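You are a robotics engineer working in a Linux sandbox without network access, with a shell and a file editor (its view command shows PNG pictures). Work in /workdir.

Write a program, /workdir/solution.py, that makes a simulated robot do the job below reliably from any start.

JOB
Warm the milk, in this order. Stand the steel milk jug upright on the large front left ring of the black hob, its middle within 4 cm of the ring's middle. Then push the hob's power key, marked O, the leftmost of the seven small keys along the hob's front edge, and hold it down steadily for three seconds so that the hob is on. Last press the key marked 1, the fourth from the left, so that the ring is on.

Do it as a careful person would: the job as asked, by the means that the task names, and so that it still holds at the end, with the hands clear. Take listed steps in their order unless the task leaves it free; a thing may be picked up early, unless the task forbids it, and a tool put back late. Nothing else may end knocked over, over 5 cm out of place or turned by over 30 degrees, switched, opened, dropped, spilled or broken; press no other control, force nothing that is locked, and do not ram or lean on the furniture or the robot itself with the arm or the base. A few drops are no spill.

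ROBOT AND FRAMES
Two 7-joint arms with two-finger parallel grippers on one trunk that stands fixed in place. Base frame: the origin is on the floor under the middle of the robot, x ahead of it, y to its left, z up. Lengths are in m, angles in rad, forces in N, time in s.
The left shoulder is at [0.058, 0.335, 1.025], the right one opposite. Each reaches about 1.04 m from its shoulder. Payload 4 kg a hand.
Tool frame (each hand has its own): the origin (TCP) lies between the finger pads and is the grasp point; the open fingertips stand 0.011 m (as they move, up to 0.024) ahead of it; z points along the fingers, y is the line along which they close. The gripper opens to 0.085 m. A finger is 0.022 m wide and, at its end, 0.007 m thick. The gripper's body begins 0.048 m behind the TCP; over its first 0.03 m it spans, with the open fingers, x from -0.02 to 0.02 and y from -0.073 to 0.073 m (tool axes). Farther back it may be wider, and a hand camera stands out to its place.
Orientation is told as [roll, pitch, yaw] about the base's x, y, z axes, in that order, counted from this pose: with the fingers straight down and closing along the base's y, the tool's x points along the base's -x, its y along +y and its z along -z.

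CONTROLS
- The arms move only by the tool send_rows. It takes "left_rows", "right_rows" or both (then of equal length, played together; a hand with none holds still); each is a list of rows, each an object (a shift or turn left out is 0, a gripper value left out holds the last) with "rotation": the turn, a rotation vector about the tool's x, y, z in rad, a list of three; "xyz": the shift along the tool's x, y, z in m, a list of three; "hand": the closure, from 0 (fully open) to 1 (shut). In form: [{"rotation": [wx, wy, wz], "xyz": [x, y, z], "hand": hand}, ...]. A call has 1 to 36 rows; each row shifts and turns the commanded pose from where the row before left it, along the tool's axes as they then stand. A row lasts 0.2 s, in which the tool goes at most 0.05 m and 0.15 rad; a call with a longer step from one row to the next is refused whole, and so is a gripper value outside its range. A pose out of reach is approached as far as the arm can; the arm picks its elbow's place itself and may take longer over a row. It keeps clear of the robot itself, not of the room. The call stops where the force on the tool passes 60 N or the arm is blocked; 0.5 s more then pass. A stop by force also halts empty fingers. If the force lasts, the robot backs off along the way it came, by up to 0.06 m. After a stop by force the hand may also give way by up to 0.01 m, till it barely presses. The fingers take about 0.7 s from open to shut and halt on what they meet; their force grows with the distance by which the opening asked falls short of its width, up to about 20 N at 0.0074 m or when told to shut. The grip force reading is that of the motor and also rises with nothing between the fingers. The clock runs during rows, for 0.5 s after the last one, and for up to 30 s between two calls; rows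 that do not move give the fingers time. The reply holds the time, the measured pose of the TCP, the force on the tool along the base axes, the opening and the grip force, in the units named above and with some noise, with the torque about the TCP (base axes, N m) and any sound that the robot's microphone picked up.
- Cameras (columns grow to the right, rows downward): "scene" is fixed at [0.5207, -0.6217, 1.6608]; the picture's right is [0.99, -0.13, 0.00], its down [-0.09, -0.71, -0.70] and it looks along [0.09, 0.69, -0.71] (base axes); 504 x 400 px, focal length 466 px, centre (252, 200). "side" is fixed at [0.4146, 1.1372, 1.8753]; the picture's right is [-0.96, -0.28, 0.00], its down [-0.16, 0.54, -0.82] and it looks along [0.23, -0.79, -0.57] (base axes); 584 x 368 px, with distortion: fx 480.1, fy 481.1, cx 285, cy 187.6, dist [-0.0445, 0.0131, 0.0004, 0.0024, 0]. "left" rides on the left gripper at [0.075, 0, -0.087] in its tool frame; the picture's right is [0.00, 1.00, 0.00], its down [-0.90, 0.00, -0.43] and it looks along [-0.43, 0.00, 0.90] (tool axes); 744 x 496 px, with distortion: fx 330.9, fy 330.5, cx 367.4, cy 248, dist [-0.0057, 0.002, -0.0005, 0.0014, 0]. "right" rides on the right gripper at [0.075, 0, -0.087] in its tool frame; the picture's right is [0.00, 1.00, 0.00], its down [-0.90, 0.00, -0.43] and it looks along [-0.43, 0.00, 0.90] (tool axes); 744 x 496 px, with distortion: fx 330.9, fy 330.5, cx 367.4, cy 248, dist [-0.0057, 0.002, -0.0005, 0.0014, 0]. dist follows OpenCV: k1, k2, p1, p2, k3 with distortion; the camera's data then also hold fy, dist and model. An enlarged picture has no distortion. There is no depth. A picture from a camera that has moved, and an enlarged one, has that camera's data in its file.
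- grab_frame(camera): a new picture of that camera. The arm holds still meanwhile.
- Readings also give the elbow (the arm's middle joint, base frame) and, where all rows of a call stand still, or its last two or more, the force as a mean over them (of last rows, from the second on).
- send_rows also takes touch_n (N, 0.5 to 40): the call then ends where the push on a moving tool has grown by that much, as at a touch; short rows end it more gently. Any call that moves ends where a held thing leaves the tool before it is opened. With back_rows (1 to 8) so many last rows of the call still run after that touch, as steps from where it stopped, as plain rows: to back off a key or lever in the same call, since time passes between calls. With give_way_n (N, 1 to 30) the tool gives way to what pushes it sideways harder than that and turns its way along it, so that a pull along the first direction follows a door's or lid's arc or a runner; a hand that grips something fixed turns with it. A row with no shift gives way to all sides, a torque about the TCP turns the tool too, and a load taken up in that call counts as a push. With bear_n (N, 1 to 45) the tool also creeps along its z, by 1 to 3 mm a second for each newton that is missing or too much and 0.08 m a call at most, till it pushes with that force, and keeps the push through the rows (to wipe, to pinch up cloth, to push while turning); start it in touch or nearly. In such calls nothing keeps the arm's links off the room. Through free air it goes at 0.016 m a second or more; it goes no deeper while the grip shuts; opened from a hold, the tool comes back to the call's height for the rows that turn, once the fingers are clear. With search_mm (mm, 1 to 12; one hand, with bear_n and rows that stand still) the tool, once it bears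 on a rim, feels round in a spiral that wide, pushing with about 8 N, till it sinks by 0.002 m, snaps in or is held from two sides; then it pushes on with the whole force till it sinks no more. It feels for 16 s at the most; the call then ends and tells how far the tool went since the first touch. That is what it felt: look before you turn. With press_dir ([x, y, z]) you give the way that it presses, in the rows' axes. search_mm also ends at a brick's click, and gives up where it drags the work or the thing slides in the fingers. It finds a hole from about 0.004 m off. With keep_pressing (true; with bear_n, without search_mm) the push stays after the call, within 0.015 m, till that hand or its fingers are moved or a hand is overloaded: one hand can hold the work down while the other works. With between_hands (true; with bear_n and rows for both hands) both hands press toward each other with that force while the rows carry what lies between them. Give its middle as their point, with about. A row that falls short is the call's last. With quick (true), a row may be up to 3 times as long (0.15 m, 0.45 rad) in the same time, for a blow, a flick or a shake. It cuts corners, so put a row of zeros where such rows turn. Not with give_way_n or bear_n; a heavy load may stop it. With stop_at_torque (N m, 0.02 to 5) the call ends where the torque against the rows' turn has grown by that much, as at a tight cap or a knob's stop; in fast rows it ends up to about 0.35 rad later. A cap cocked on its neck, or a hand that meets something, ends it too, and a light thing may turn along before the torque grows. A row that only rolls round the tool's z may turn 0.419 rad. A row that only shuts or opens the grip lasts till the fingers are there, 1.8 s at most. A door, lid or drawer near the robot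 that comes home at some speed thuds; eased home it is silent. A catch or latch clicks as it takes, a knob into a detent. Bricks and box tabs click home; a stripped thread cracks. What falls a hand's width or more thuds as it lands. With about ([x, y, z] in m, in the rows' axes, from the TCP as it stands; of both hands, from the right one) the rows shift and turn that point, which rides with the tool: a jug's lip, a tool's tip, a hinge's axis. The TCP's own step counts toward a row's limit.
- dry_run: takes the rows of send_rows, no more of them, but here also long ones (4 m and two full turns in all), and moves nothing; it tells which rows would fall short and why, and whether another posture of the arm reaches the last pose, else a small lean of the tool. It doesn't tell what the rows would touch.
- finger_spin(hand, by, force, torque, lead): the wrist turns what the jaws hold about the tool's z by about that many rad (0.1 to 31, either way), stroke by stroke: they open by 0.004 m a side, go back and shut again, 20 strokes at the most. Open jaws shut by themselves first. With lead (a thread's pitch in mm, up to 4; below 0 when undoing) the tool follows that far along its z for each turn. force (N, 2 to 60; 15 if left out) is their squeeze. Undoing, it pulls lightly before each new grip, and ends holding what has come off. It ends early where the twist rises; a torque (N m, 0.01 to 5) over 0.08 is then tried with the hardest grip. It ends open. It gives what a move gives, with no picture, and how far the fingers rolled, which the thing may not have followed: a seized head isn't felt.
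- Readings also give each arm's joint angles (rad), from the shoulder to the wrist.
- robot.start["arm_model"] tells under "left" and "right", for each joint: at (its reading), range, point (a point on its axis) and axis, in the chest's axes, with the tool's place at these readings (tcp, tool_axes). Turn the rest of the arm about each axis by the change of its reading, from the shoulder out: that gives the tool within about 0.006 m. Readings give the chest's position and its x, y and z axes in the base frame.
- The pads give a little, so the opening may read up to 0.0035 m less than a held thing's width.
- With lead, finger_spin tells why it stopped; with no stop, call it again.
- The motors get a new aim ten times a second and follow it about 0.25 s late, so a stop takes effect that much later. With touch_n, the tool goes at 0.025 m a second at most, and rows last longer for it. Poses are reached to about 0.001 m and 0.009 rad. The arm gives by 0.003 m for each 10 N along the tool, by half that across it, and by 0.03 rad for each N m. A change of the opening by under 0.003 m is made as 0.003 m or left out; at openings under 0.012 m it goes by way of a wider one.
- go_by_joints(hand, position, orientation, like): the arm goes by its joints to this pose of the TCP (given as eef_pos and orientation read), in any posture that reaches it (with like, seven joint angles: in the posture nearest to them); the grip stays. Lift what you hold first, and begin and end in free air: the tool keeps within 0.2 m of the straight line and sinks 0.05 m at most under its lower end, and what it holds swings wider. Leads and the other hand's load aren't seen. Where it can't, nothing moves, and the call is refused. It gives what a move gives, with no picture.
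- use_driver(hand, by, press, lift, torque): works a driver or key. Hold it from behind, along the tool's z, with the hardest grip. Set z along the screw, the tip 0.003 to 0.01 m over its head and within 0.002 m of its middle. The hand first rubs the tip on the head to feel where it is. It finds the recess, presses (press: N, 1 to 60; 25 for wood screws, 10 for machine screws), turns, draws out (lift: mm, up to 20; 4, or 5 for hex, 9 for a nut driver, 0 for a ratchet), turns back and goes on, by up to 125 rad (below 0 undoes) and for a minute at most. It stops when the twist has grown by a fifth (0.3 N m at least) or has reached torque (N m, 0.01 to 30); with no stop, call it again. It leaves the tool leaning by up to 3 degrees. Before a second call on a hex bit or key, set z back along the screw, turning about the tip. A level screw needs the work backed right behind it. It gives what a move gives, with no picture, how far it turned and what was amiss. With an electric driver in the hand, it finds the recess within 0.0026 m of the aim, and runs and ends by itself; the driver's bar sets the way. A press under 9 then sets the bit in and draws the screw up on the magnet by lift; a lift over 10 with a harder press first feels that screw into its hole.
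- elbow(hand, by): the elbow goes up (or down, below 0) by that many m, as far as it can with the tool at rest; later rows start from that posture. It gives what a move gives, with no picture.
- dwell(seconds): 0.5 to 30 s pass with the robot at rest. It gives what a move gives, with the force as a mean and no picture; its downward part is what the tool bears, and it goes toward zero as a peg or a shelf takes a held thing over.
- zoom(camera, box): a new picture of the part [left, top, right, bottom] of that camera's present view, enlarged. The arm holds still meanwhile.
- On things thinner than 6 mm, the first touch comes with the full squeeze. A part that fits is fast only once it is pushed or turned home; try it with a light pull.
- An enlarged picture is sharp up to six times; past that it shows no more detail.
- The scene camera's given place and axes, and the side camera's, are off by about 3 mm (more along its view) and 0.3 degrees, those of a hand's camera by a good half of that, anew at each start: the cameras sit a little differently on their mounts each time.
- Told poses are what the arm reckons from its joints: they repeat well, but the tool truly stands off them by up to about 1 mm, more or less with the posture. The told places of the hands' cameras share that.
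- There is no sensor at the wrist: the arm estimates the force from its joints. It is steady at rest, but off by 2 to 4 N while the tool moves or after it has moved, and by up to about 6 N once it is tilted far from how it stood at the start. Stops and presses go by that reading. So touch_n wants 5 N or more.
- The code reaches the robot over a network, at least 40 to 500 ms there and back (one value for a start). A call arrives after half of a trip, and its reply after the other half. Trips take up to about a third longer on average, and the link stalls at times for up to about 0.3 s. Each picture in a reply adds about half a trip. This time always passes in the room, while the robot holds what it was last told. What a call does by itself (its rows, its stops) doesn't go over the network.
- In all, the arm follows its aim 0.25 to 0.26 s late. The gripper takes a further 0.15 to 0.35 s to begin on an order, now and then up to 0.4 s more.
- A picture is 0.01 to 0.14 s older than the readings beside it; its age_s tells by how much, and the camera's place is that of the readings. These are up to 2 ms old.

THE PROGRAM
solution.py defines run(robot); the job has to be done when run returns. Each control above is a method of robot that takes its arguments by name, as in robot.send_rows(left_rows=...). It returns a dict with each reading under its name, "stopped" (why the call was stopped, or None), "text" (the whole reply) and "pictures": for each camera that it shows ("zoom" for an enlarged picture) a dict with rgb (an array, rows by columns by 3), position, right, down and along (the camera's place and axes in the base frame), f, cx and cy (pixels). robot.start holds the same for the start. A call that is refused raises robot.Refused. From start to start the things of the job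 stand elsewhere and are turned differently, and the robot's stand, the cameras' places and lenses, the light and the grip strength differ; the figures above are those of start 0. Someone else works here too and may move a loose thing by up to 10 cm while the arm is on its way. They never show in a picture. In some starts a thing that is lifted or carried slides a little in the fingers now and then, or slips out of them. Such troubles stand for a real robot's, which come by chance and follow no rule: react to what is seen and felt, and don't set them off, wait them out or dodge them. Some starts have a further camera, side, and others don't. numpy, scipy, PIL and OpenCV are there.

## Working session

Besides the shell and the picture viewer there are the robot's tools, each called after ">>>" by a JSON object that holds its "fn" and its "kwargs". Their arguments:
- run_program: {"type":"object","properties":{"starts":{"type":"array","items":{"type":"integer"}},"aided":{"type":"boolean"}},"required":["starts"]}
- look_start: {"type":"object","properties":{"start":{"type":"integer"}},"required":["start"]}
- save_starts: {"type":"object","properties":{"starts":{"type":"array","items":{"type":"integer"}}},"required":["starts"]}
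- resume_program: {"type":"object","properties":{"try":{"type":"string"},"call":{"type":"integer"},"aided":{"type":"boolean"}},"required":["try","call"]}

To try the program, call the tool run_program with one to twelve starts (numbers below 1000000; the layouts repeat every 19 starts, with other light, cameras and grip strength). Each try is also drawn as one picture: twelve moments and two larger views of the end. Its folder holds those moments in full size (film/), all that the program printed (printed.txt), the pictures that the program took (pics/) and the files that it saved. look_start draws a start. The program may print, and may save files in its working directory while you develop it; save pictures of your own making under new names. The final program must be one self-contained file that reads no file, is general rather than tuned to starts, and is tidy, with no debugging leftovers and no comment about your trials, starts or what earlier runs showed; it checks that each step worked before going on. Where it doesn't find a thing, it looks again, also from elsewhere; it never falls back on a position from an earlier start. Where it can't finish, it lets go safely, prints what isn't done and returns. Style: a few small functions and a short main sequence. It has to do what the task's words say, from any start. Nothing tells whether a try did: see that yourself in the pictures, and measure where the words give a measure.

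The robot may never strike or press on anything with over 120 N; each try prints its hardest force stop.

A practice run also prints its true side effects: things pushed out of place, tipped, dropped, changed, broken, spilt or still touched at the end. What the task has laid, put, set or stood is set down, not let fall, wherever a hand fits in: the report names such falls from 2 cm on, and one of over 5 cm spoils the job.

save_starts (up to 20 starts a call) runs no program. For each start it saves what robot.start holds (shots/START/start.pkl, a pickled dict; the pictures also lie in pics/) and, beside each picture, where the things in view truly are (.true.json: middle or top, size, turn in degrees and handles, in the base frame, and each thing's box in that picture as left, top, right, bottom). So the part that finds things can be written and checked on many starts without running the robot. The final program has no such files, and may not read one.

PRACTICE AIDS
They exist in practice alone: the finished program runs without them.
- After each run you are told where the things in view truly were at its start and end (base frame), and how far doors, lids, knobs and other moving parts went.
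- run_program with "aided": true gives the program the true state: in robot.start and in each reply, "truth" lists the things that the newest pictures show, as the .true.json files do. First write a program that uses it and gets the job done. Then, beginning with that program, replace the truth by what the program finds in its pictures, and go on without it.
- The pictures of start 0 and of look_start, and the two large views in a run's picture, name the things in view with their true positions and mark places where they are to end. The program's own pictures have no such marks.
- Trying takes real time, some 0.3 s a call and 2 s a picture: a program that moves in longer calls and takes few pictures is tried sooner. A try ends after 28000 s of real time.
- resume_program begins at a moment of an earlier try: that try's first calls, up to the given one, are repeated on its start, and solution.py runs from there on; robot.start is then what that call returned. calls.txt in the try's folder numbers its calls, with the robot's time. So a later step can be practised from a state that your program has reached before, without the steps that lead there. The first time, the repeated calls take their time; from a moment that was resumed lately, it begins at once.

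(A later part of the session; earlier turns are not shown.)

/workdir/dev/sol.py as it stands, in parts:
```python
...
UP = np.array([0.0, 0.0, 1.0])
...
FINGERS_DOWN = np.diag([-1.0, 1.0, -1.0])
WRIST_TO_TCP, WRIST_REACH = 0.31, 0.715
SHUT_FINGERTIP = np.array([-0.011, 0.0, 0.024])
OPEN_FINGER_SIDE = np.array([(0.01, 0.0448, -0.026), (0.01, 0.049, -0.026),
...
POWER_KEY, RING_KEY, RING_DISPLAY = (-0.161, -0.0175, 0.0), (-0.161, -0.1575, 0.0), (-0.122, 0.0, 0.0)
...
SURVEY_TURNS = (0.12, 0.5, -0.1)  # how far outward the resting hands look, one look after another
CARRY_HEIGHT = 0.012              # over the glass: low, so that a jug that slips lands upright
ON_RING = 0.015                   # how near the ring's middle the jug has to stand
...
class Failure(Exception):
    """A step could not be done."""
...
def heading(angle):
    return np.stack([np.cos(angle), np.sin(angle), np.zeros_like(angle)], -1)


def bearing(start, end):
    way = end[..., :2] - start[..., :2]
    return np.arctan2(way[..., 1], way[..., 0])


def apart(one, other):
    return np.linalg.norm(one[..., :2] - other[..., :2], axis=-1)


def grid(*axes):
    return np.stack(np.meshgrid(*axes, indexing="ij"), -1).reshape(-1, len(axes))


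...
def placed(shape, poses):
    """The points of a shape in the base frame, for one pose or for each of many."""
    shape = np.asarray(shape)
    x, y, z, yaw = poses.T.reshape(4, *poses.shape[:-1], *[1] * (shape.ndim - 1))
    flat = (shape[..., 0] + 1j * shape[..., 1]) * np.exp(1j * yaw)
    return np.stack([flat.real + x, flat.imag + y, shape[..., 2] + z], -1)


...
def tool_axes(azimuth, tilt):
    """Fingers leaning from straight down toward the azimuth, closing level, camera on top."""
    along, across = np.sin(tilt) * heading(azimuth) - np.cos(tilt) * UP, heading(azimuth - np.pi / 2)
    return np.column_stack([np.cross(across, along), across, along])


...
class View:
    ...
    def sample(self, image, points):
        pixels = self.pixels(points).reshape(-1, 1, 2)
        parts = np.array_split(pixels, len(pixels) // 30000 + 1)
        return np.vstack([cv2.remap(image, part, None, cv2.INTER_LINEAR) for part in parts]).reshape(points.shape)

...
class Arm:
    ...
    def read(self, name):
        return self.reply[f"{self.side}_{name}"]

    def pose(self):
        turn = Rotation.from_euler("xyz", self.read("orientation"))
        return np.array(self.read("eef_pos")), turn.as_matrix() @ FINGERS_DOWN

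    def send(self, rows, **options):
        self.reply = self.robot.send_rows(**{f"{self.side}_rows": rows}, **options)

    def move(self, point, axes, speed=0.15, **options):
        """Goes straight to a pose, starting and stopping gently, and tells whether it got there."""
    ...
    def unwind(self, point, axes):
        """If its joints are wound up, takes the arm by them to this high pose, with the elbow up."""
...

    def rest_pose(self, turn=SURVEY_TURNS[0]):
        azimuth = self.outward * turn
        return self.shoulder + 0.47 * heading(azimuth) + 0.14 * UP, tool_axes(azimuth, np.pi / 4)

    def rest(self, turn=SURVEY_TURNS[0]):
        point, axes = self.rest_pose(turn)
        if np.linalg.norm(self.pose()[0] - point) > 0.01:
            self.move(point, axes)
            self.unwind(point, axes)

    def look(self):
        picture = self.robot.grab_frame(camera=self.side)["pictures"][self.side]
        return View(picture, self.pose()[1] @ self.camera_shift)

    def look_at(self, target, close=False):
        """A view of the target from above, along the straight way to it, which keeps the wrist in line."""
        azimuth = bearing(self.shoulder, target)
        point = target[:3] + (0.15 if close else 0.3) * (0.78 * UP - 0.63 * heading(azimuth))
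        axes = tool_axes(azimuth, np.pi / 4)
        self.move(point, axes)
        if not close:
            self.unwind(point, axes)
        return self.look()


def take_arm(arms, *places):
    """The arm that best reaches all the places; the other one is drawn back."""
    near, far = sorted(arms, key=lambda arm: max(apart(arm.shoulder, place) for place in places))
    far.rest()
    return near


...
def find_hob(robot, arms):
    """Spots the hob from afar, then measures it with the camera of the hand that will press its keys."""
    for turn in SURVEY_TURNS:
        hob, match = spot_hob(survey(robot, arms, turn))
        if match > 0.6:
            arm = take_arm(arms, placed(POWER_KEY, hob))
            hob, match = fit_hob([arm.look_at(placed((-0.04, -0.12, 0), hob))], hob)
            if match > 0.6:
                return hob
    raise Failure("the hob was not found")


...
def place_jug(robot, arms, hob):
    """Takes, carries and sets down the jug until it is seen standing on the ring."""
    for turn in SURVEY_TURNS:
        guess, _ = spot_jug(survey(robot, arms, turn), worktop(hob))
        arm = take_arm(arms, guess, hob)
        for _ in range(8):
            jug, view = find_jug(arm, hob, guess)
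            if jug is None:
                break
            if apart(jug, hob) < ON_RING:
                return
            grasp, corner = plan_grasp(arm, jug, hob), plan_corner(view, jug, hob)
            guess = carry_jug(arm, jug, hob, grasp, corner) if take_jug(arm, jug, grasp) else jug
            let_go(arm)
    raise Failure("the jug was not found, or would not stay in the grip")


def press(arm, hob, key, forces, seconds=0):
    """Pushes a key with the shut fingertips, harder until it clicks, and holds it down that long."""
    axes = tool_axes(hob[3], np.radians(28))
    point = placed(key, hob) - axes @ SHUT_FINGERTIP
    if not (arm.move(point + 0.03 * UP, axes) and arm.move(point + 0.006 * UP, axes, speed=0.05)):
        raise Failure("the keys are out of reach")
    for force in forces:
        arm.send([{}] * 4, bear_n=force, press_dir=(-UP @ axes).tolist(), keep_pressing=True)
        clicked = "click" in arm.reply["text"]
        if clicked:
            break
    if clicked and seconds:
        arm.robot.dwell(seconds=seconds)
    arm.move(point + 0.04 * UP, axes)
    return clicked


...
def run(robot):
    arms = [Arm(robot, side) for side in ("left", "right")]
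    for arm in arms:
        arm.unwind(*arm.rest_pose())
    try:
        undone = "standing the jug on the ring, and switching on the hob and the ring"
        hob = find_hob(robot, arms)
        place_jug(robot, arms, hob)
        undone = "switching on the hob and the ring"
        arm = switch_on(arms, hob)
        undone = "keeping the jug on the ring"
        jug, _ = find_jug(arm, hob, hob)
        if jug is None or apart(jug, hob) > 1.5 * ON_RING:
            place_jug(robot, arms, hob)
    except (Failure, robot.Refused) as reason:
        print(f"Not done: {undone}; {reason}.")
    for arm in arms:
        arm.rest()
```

View /tmp/010_start39.png

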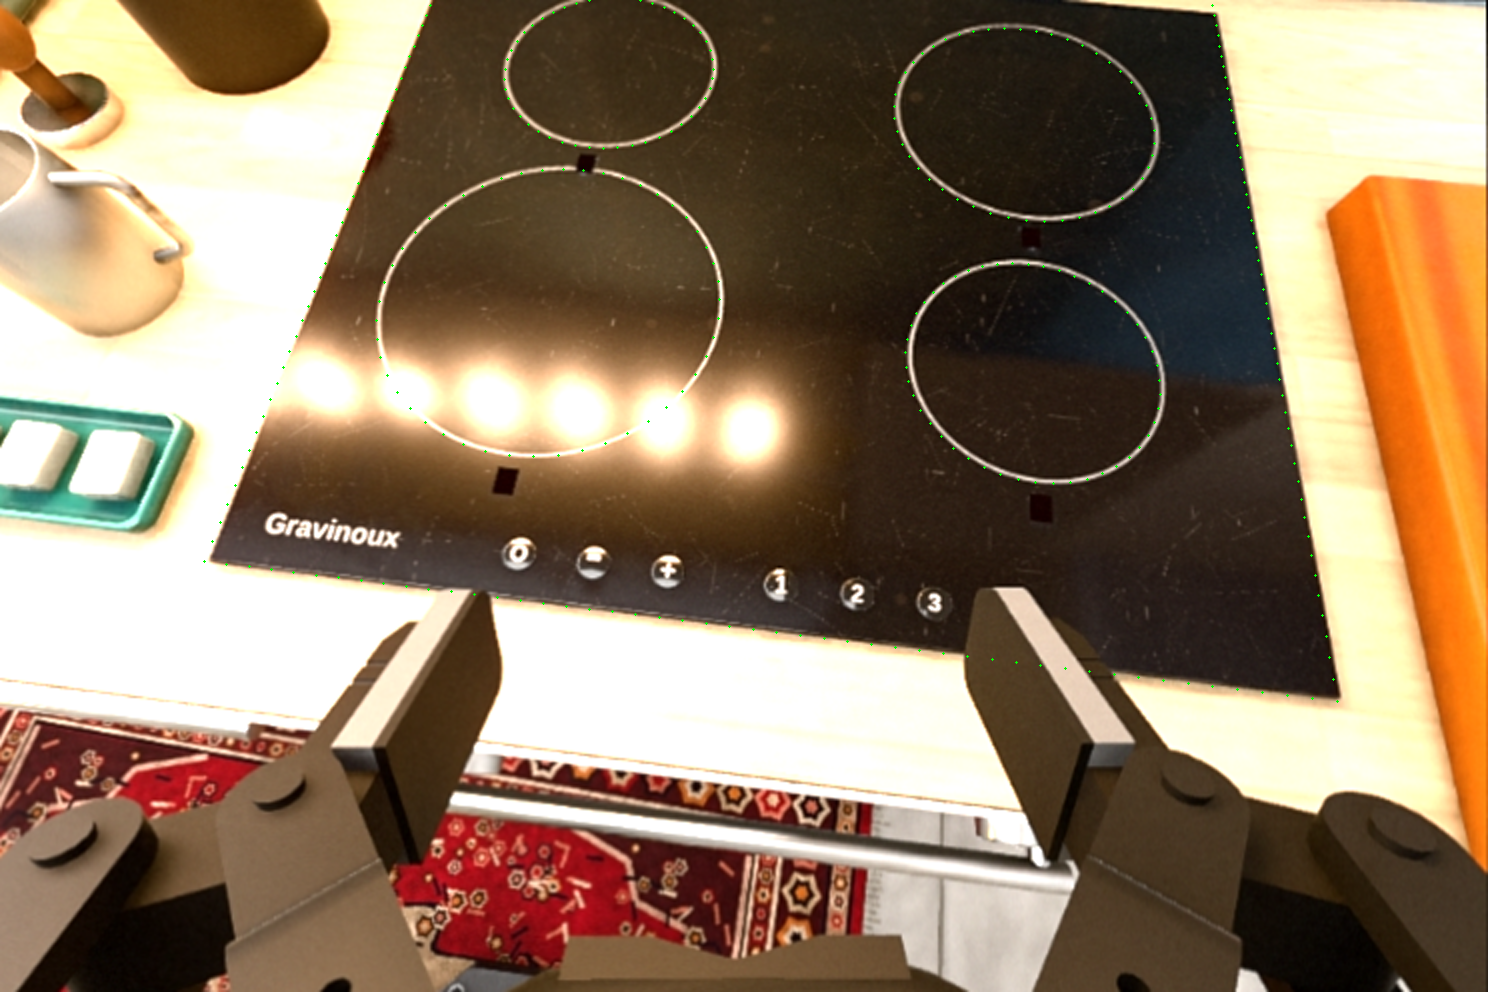

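```bash
cd /workdir; grep -n "" runs/010_start39/calls.txt | sed -n 34,56p | cut -c1-80; tail -22 runs/010_start39/log.txt | cut -c1-120
cat dev/sol.py > solution.py; cat >> solution.py <<'EOF'

def run(robot):
    arm=Arm.__new__(Arm); arm.robot,arm.side,arm.reply,arm.camera_shift=robot,'right',robot.start,np.zeros(3)
    hob=np.array([0.84,-0.119,0.886,0.0])
    def peek():
        axes = tool_axes(hob[3], np.radians(28)); point = placed(POWER_KEY, hob) - axes @ SHUT_FINGERTIP
        arm.move(point+0.06*UP,axes); arm.look()
    arm.send([{"hand":1}]); peek()
    print(press(arm,hob+[0,0.009,0,0],POWER_KEY,(14,24),3),arm.reply['text']); peek()
    print(press(arm,hob+[0.007,0,0,0],RING_KEY,(14,24))); peek()
    print(press(arm,hob+[-0.007,0,0,0],POWER_KEY,(14,24),3)); peek()
EOF
```

```text
34:34 75.3 s send_rows
35:35 83.0 s go_by_joints
36:36 83.2 s grab_frame
37:37 85.0 s send_rows
38:38 85.2 s grab_frame
39:39 87.6 s send_rows
40:40 90.2 s send_rows
41:41 91.8 s send_rows
42:42 93.3 s send_rows
43:43 97.1 s dwell
44:44 98.5 s send_rows
45:45 100.7 s send_rows
46:46 102.2 s send_rows
47:47 103.8 s send_rows
48:48 105.1 s send_rows
49:49 107.5 s send_rows
50:50 107.8 s grab_frame
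51:51 109.9 s send_rows
52:52 112.0 s send_rows
53:53 112.3 s grab_frame
54:54 113.9 s send_rows
55:55 114.2 s grab_frame
56:56 117.8 s send_rows
spot_handle 314 0.93 [0.0s]
      right t 87.6 1 [0.6553, -0.1634, 1.1311] F [0.7, 0.0, 0.8] w 0.0 [0.026, 0.253, -0.318, 1.595, 0.202, 0.532, -0.16
      right t 90.2 9 [0.6759, -0.1315, 0.9397] F [0.6, -0.9, 1.8] w 0.0 [0.361, 0.604, -0.054, 1.497, 0.372, 0.613, -0.6
      right t 91.8 4 [0.676, -0.1323, 0.9175] F [-0.5, -1.9, 0.6] w 0.0 [0.377, 0.632, -0.03, 1.525, 0.386, 0.557, -0.68
      right t 93.3 4 [0.6762, -0.1325, 0.9121] F [-3.8, -3.6, 12.3] w 0.0 [0.386, 0.635, -0.016, 1.545, 0.394, 0.527, -0
      right t 98.5 3 [0.6753, -0.1322, 0.9404] F [0.5, -1.5, 0.3] w 0.0 [0.365, 0.611, -0.051, 1.475, 0.361, 0.648, -0.6
press True [0.0s]
      right t 100.7 7 [0.6763, -0.2718, 0.9399] F [0.9, -0.8, -0.8] w 0.0 [0.007, 0.541, -0.164, 1.621, 0.278, 0.517, -0
      right t 102.2 4 [0.6765, -0.272, 0.9172] F [1.2, 0.1, 0.9] w 0.0 [0.037, 0.567, -0.127, 1.662, 0.304, 0.442, -0.36
      right t 103.8 4 [0.677, -0.272, 0.9123] F [-4.1, -0.9, 12.9] w 0.0 [0.044, 0.574, -0.115, 1.672, 0.309, 0.417, -0.
      right t 105.1 3 [0.6761, -0.2721, 0.9411] F [0.6, 0.3, -0.3] w 0.0 [0.012, 0.539, -0.157, 1.616, 0.274, 0.525, -0.
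press True [0.0s]
      right t 107.5 8 [0.6255, -0.1429, 1.0014] F [0.1, -1.7, -0.4] w 0.0 [0.255, 0.333, -0.087, 1.932, 0.393, 0.105, -0
redness 97.0741
ring_is_on True [0.1s]
      right t 109.9 1 [0.6259, -0.1433, 1.0011] F [-0.3, -1.4, -1.2] w 0.0851 [0.237, 0.335, -0.103, 1.932, 0.387, 0.101
      right t 112.0 6 [0.6065, -0.167, 1.1192] F [-0.4, -0.5, -1.2] w 0.0851 [-0.023, 0.148, -0.363, 1.77, 0.18, 0.45, -
      right t 113.9 3 [0.6561, -0.1645, 1.1179] F [0.0, -0.9, 0.3] w 0.0847 [0.021, 0.26, -0.323, 1.634, 0.232, 0.482, -
spot_jug 2 [0.838, -0.11, 0.8846] 1.5 [0.2s]
fit 1 [0.8385, -0.112, 0.8846, 0.0] 1.7 shift [0.0005, -0.002, 0.0, 0.0] [0.0s]
spot_handle 318 0.92 [0.0s]
      right t 117.8 12 [0.5301, -0.383, 1.1639] F [-0.9, -0.9, -0.8] w 0.0847 [-0.243, -0.129, -0.099, 1.89, -0.065, 0.5
```

>>> {"fn": "resume_program", "kwargs": {"try": "010_start39", "call": 38}}

```text
start 39: the program ran to its end; ended at 123 s after 23 calls; force stops 0; side effects: none; picture: runs/011_start39/film.png
truly, at the start (base frame, m): milk jug middle [0.825, 0.139, 0.924], turned -166.0 degrees; hob front left ring top [0.84, -0.119, 0.886], turned -90.0 degrees; hob power key middle [0.679, -0.136, 0.886], slid to -0.0 (shut 0.0, open 0.002); hob one zone key middle [0.679, -0.276, 0.886], slid to -0.0 (shut 0.0, open 0.002); hob plus key middle [0.679, -0.216, 0.886], slid to -0.0 (shut 0.0, open 0.002); hob minus key middle [0.679, -0.176, 0.886], slid to -0.0 (shut 0.0, open 0.002); hob two zone key middle [0.679, -0.316, 0.886], slid to -0.0 (shut 0.0, open 0.002); hob three zone key middle [0.679, -0.356, 0.886], slid to -0.0 (shut 0.0, open 0.002); espresso machine steam wand middle [0.895, 0.55, 1.186], slid to 0.075 (shut 0.0, open 0.075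); hob four zone key middle [0.679, -0.396, 0.886], slid to -0.0 (shut 0.0, open 0.002)
truly, at the end (base frame, m): milk jug middle [0.851, -0.124, 0.93], turned -136.0 degrees; hob front left ring top [0.84, -0.119, 0.886], turned -90.0 degrees; hob power key middle [0.679, -0.136, 0.886], slid to -0.0 (shut 0.0, open 0.002); hob one zone key middle [0.679, -0.276, 0.886], slid to -0.0 (shut 0.0, open 0.002); hob minus key middle [0.679, -0.176, 0.886], slid to -0.0 (shut 0.0, open 0.002); hob plus key middle [0.679, -0.216, 0.886], slid to -0.0 (shut 0.0, open 0.002); hob two zone key middle [0.679, -0.316, 0.886], slid to -0.0 (shut 0.0, open 0.002); oven mode dial middle [0.572, -0.096, 0.776], turned to -0.0 degrees (shut 0.0, open 270.0); hob three zone key middle [0.679, -0.356, 0.886], slid to -0.0 (shut 0.0, open 0.002); dishwasher tablet middle [0.7, 0.094, 0.891], turned -177.0 degrees; dishwasher tablet middle [0.7, 0.14, 0.891], turned 179.0 degrees; tablet dish middle [0.7, 0.14, 0.887], turned 180.0 degrees; dishwasher start button middle [0.607, 0.097, 0.755], slid to -0.0 (shut 0.0, open 0.002); dishwasher tablet middle [0.7, 0.186, 0.891], turned 175.0 degrees; espresso machine steam wand middle [0.895, 0.55, 1.186], slid to 0.075 (shut 0.0, open 0.075); dishwasher program dial middle [0.598, 0.347, 0.761], turned to 0.0 degrees (shut 0.0, open 240.0)
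truly, parts that move: hob power key slides from 0 (shut) to 2 (open) mm: -0 at the start, -0 to 1.4 on the way, -0 at the end; hob one zone key slides from 0 (shut) to 2 (open) mm: -0 at the start, -0 to 1.3 on the way, -0 at the end; hob plus key slides from 0 (shut) to 2 (open) mm: -0 at the start, -0 to -0 on the way, -0 at the end; hob minus key slides from 0 (shut) to 2 (open) mm: -0 at the start, -0 to -0 on the way, -0 at the end; hob two zone key slides from 0 (shut) to 2 (open) mm: -0 at the start, -0 to -0 on the way, -0 at the end; hob three zone key slides from 0 (shut) to 2 (open) mm: -0 at the start, -0 to -0 on the way, -0 at the end; espresso machine steam wand slides from 0 (shut) to 75 (open) mm: 75 at the start, 75 to 75 on the way, 75 at the end; hob four zone key slides from 0 (shut) to 2 (open) mm: -0 at the start, -0 to -0 on the way, -0 at the end
True t: 99.9
left_eef_pos: [0.5253, 0.3915, 1.1648]
left_orientation: [0.007, 0.782, -3.016]
left_contact_force: [-0.6, -0.1, -0.3]
left_ft_torque: [-0.15, 0.04, 0.03]
left_grip_width: 0.0851
left_finger_force: 0.1
left_joint angles: [-0.213, -0.138, -0.052, 1.89, -0.061, 0.607, 0.07]
left_elbow: [0.002, 0.3229, 1.4419]
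right_eef_pos: [0.6773, -0.1283, 0.9417]
right_orientation: [0.0, 0.48, -3.137]
right_contact_force: [-0.2, -1.0, -0.2]
right_ft_torque: [0.01, -0.07, -0.11]
right_grip_width: 0.0
right_finger_force: 21.8
right_joint angles: [0.361, 0.613, -0.063, 1.47, 0.367, 0.644, -0.648]
right_elbow: [0.2881, -0.2499, 1.369]
right joints allow a turn about the tool's z of: [3.491, -4.189]
chest position: [-0.0, 0.0001, 1.0248]
chest axes: [[1.0, 0.0, 0.0], [0.0, 1.0, 0.0], [0.0, 0.0, 1.0]]
True
True
```

```bash
cd /workdir; ls runs/011_start39/pics; python - <<'EOF'
import glob,cv2,numpy as np
fs=sorted(glob.glob('/workdir/runs/011_start39/pics/*_right.png'))[-4:]
im=[cv2.imread(f) for f in fs]
cv2.imwrite('/tmp/a.png',np.vstack([np.hstack(im[:2]),np.hstack(im[2:])]))
EOF
```

```text
050_right.json
050_right.png
054_right.json
054_right.png
063_right.json
063_right.png
070_right.json
070_right.png
079_right.json
079_right.png
```

View /tmp/a.png

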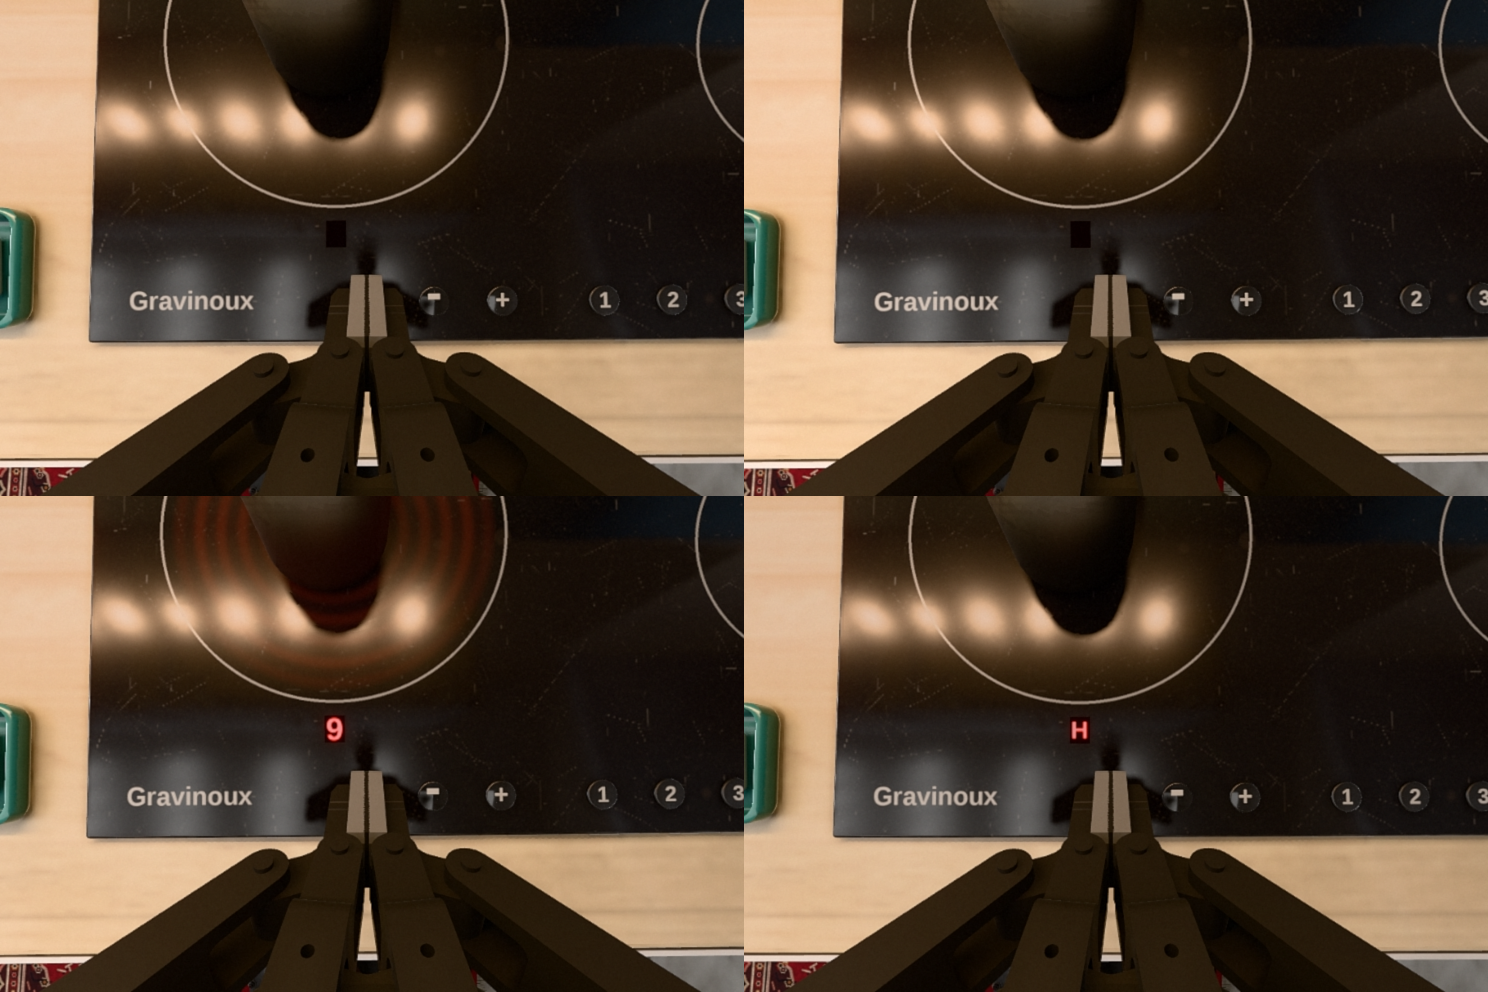

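```bash
cd /workdir; python - <<'EOF'
s=open('dev/sol.py').read()
def rep(a,b):
    global s
    assert s.count(a)==1,(a,s.count(a)); s=s.replace(a,b)
rep('''    def look_at(self, target, close=False):
        """A view of the target from above, along the straight way to it, which keeps the wrist in line."""
        azimuth = bearing(self.shoulder, target)
        point = target[:3] + (0.15 if close else 0.3) * (0.78 * UP - 0.63 * heading(azimuth))
        axes = tool_axes(azimuth, np.pi / 4)
        self.move(point, axes)
        if not close:
            self.unwind(point, axes)
        return self.look()
''','''    def look_at(self, target):
        """A view of the target from above, along the straight way to it, which keeps the wrist in line."""
        azimuth = bearing(self.shoulder, target)
        point = target[:3] + 0.235 * UP - min(0.19, apart(self.shoulder, target) - FOLDED_REACH) * heading(azimuth)
        self.hover(point, tool_axes(azimuth, np.pi / 4))
        return self.look()
''')
rep('''    def rest_pose(self, turn=SURVEY_TURNS[0]):
        azimuth = self.outward * turn
        return self.shoulder + 0.47 * heading(azimuth) + 0.14 * UP, tool_axes(azimuth, np.pi / 4)

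    def rest(self, turn=SURVEY_TURNS[0]):
        point, axes = self.rest_pose(turn)
        if np.linalg.norm(self.pose()[0] - point) > 0.01:
            self.move(point, axes)
            self.unwind(point, axes)
''','''    def hover(self, point, axes):
        if np.linalg.norm(self.pose()[0] - point) > 0.01:
            self.move(point, axes)
        self.unwind(point, axes)

    def rest_pose(self, turn=SURVEY_TURNS[0]):
        azimuth = self.outward * turn
        return self.shoulder + FOLDED_REACH * heading(azimuth) + 0.14 * UP, tool_axes(azimuth, np.pi / 4)

    def rest(self, turn=SURVEY_TURNS[0]):
        self.hover(*self.rest_pose(turn))
''')
rep('''WRIST_TO_TCP, WRIST_REACH = 0.31, 0.715
''','''WRIST_TO_TCP, WRIST_REACH, FOLDED_REACH = 0.31, 0.715, 0.48
''')
rep('''        arm = take_arm(arms, guess, hob)
''','''        arm = take_arm(arms, guess + SPARE_REACH * heading(hob[3]), hob)
''')
rep('''CARRY_HEIGHT = 0.012 ''','''SPARE_REACH = 0.08                # beyond the jug, for a hand that has to come in from the side
CARRY_HEIGHT = 0.012 ''')
i=s.index('def press('); j=s.index('def run(robot)')
s=s[:i]+'''def key_pose(hob, key, height):
    """The hand's pose with its shut fingertips that high over a key."""
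    axes = tool_axes(hob[3], np.radians(28))
    return placed(key, hob) + height * UP - axes @ SHUT_FINGERTIP, axes


def press(arm, hob, key, seconds=0):
    """Pushes a key, harder until it clicks, and holds it down that long."""
    point, axes = key_pose(hob, key, 0.006)
    if not (arm.move(*key_pose(hob, key, 0.03)) and arm.move(point, axes, speed=0.05)):
        raise Failure("the keys are out of reach")
    for force in (14, 24, 34, 44):
        arm.send([{}] * 4, bear_n=force, press_dir=(-UP @ axes).tolist(), keep_pressing=True)
        clicked = "click" in arm.reply["text"]
        if clicked:
            break
    if clicked and seconds:
        arm.robot.dwell(seconds=seconds)
    arm.move(*key_pose(hob, key, 0.04))
    if not clicked:
        raise Failure("a key does not click")


def ring_is_on(arm, hob):
    """Whether the ring's display shows its red figure."""
    arm.move(*key_pose(hob, POWER_KEY, 0.06))
    view, patch = arm.look(), np.linspace(-0.012, 0.012, 25)
    redness = view.sample(view.rgb, placed(RING_DISPLAY + grid(patch, patch, [0.0]), hob)) @ (1, -2, 1)
    return np.percentile(redness, 98) > 50


def switch_on(arm, hob):
    """Holds the power key for three seconds and presses key 1, until the ring is seen to be on."""
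    arm.send([{"hand": 1}])
    for _ in range(3):
        press(arm, hob, POWER_KEY, seconds=3)
        press(arm, hob, RING_KEY)
        if ring_is_on(arm, hob):
            arm.send([{"hand": 0}])
            return
    raise Failure("the ring's display stays dark")


'''+s[j:]
rep('''        arm = switch_on(arms, hob)
''','''        arm = take_arm(arms, placed(POWER_KEY, hob))
        switch_on(arm, hob)
''')
open('dev/sol.py','w').write(s)
EOF
cat dev/sol.py dev/wrap.py > solution.py; python -c "import solution"
```

```text
(no output)
```

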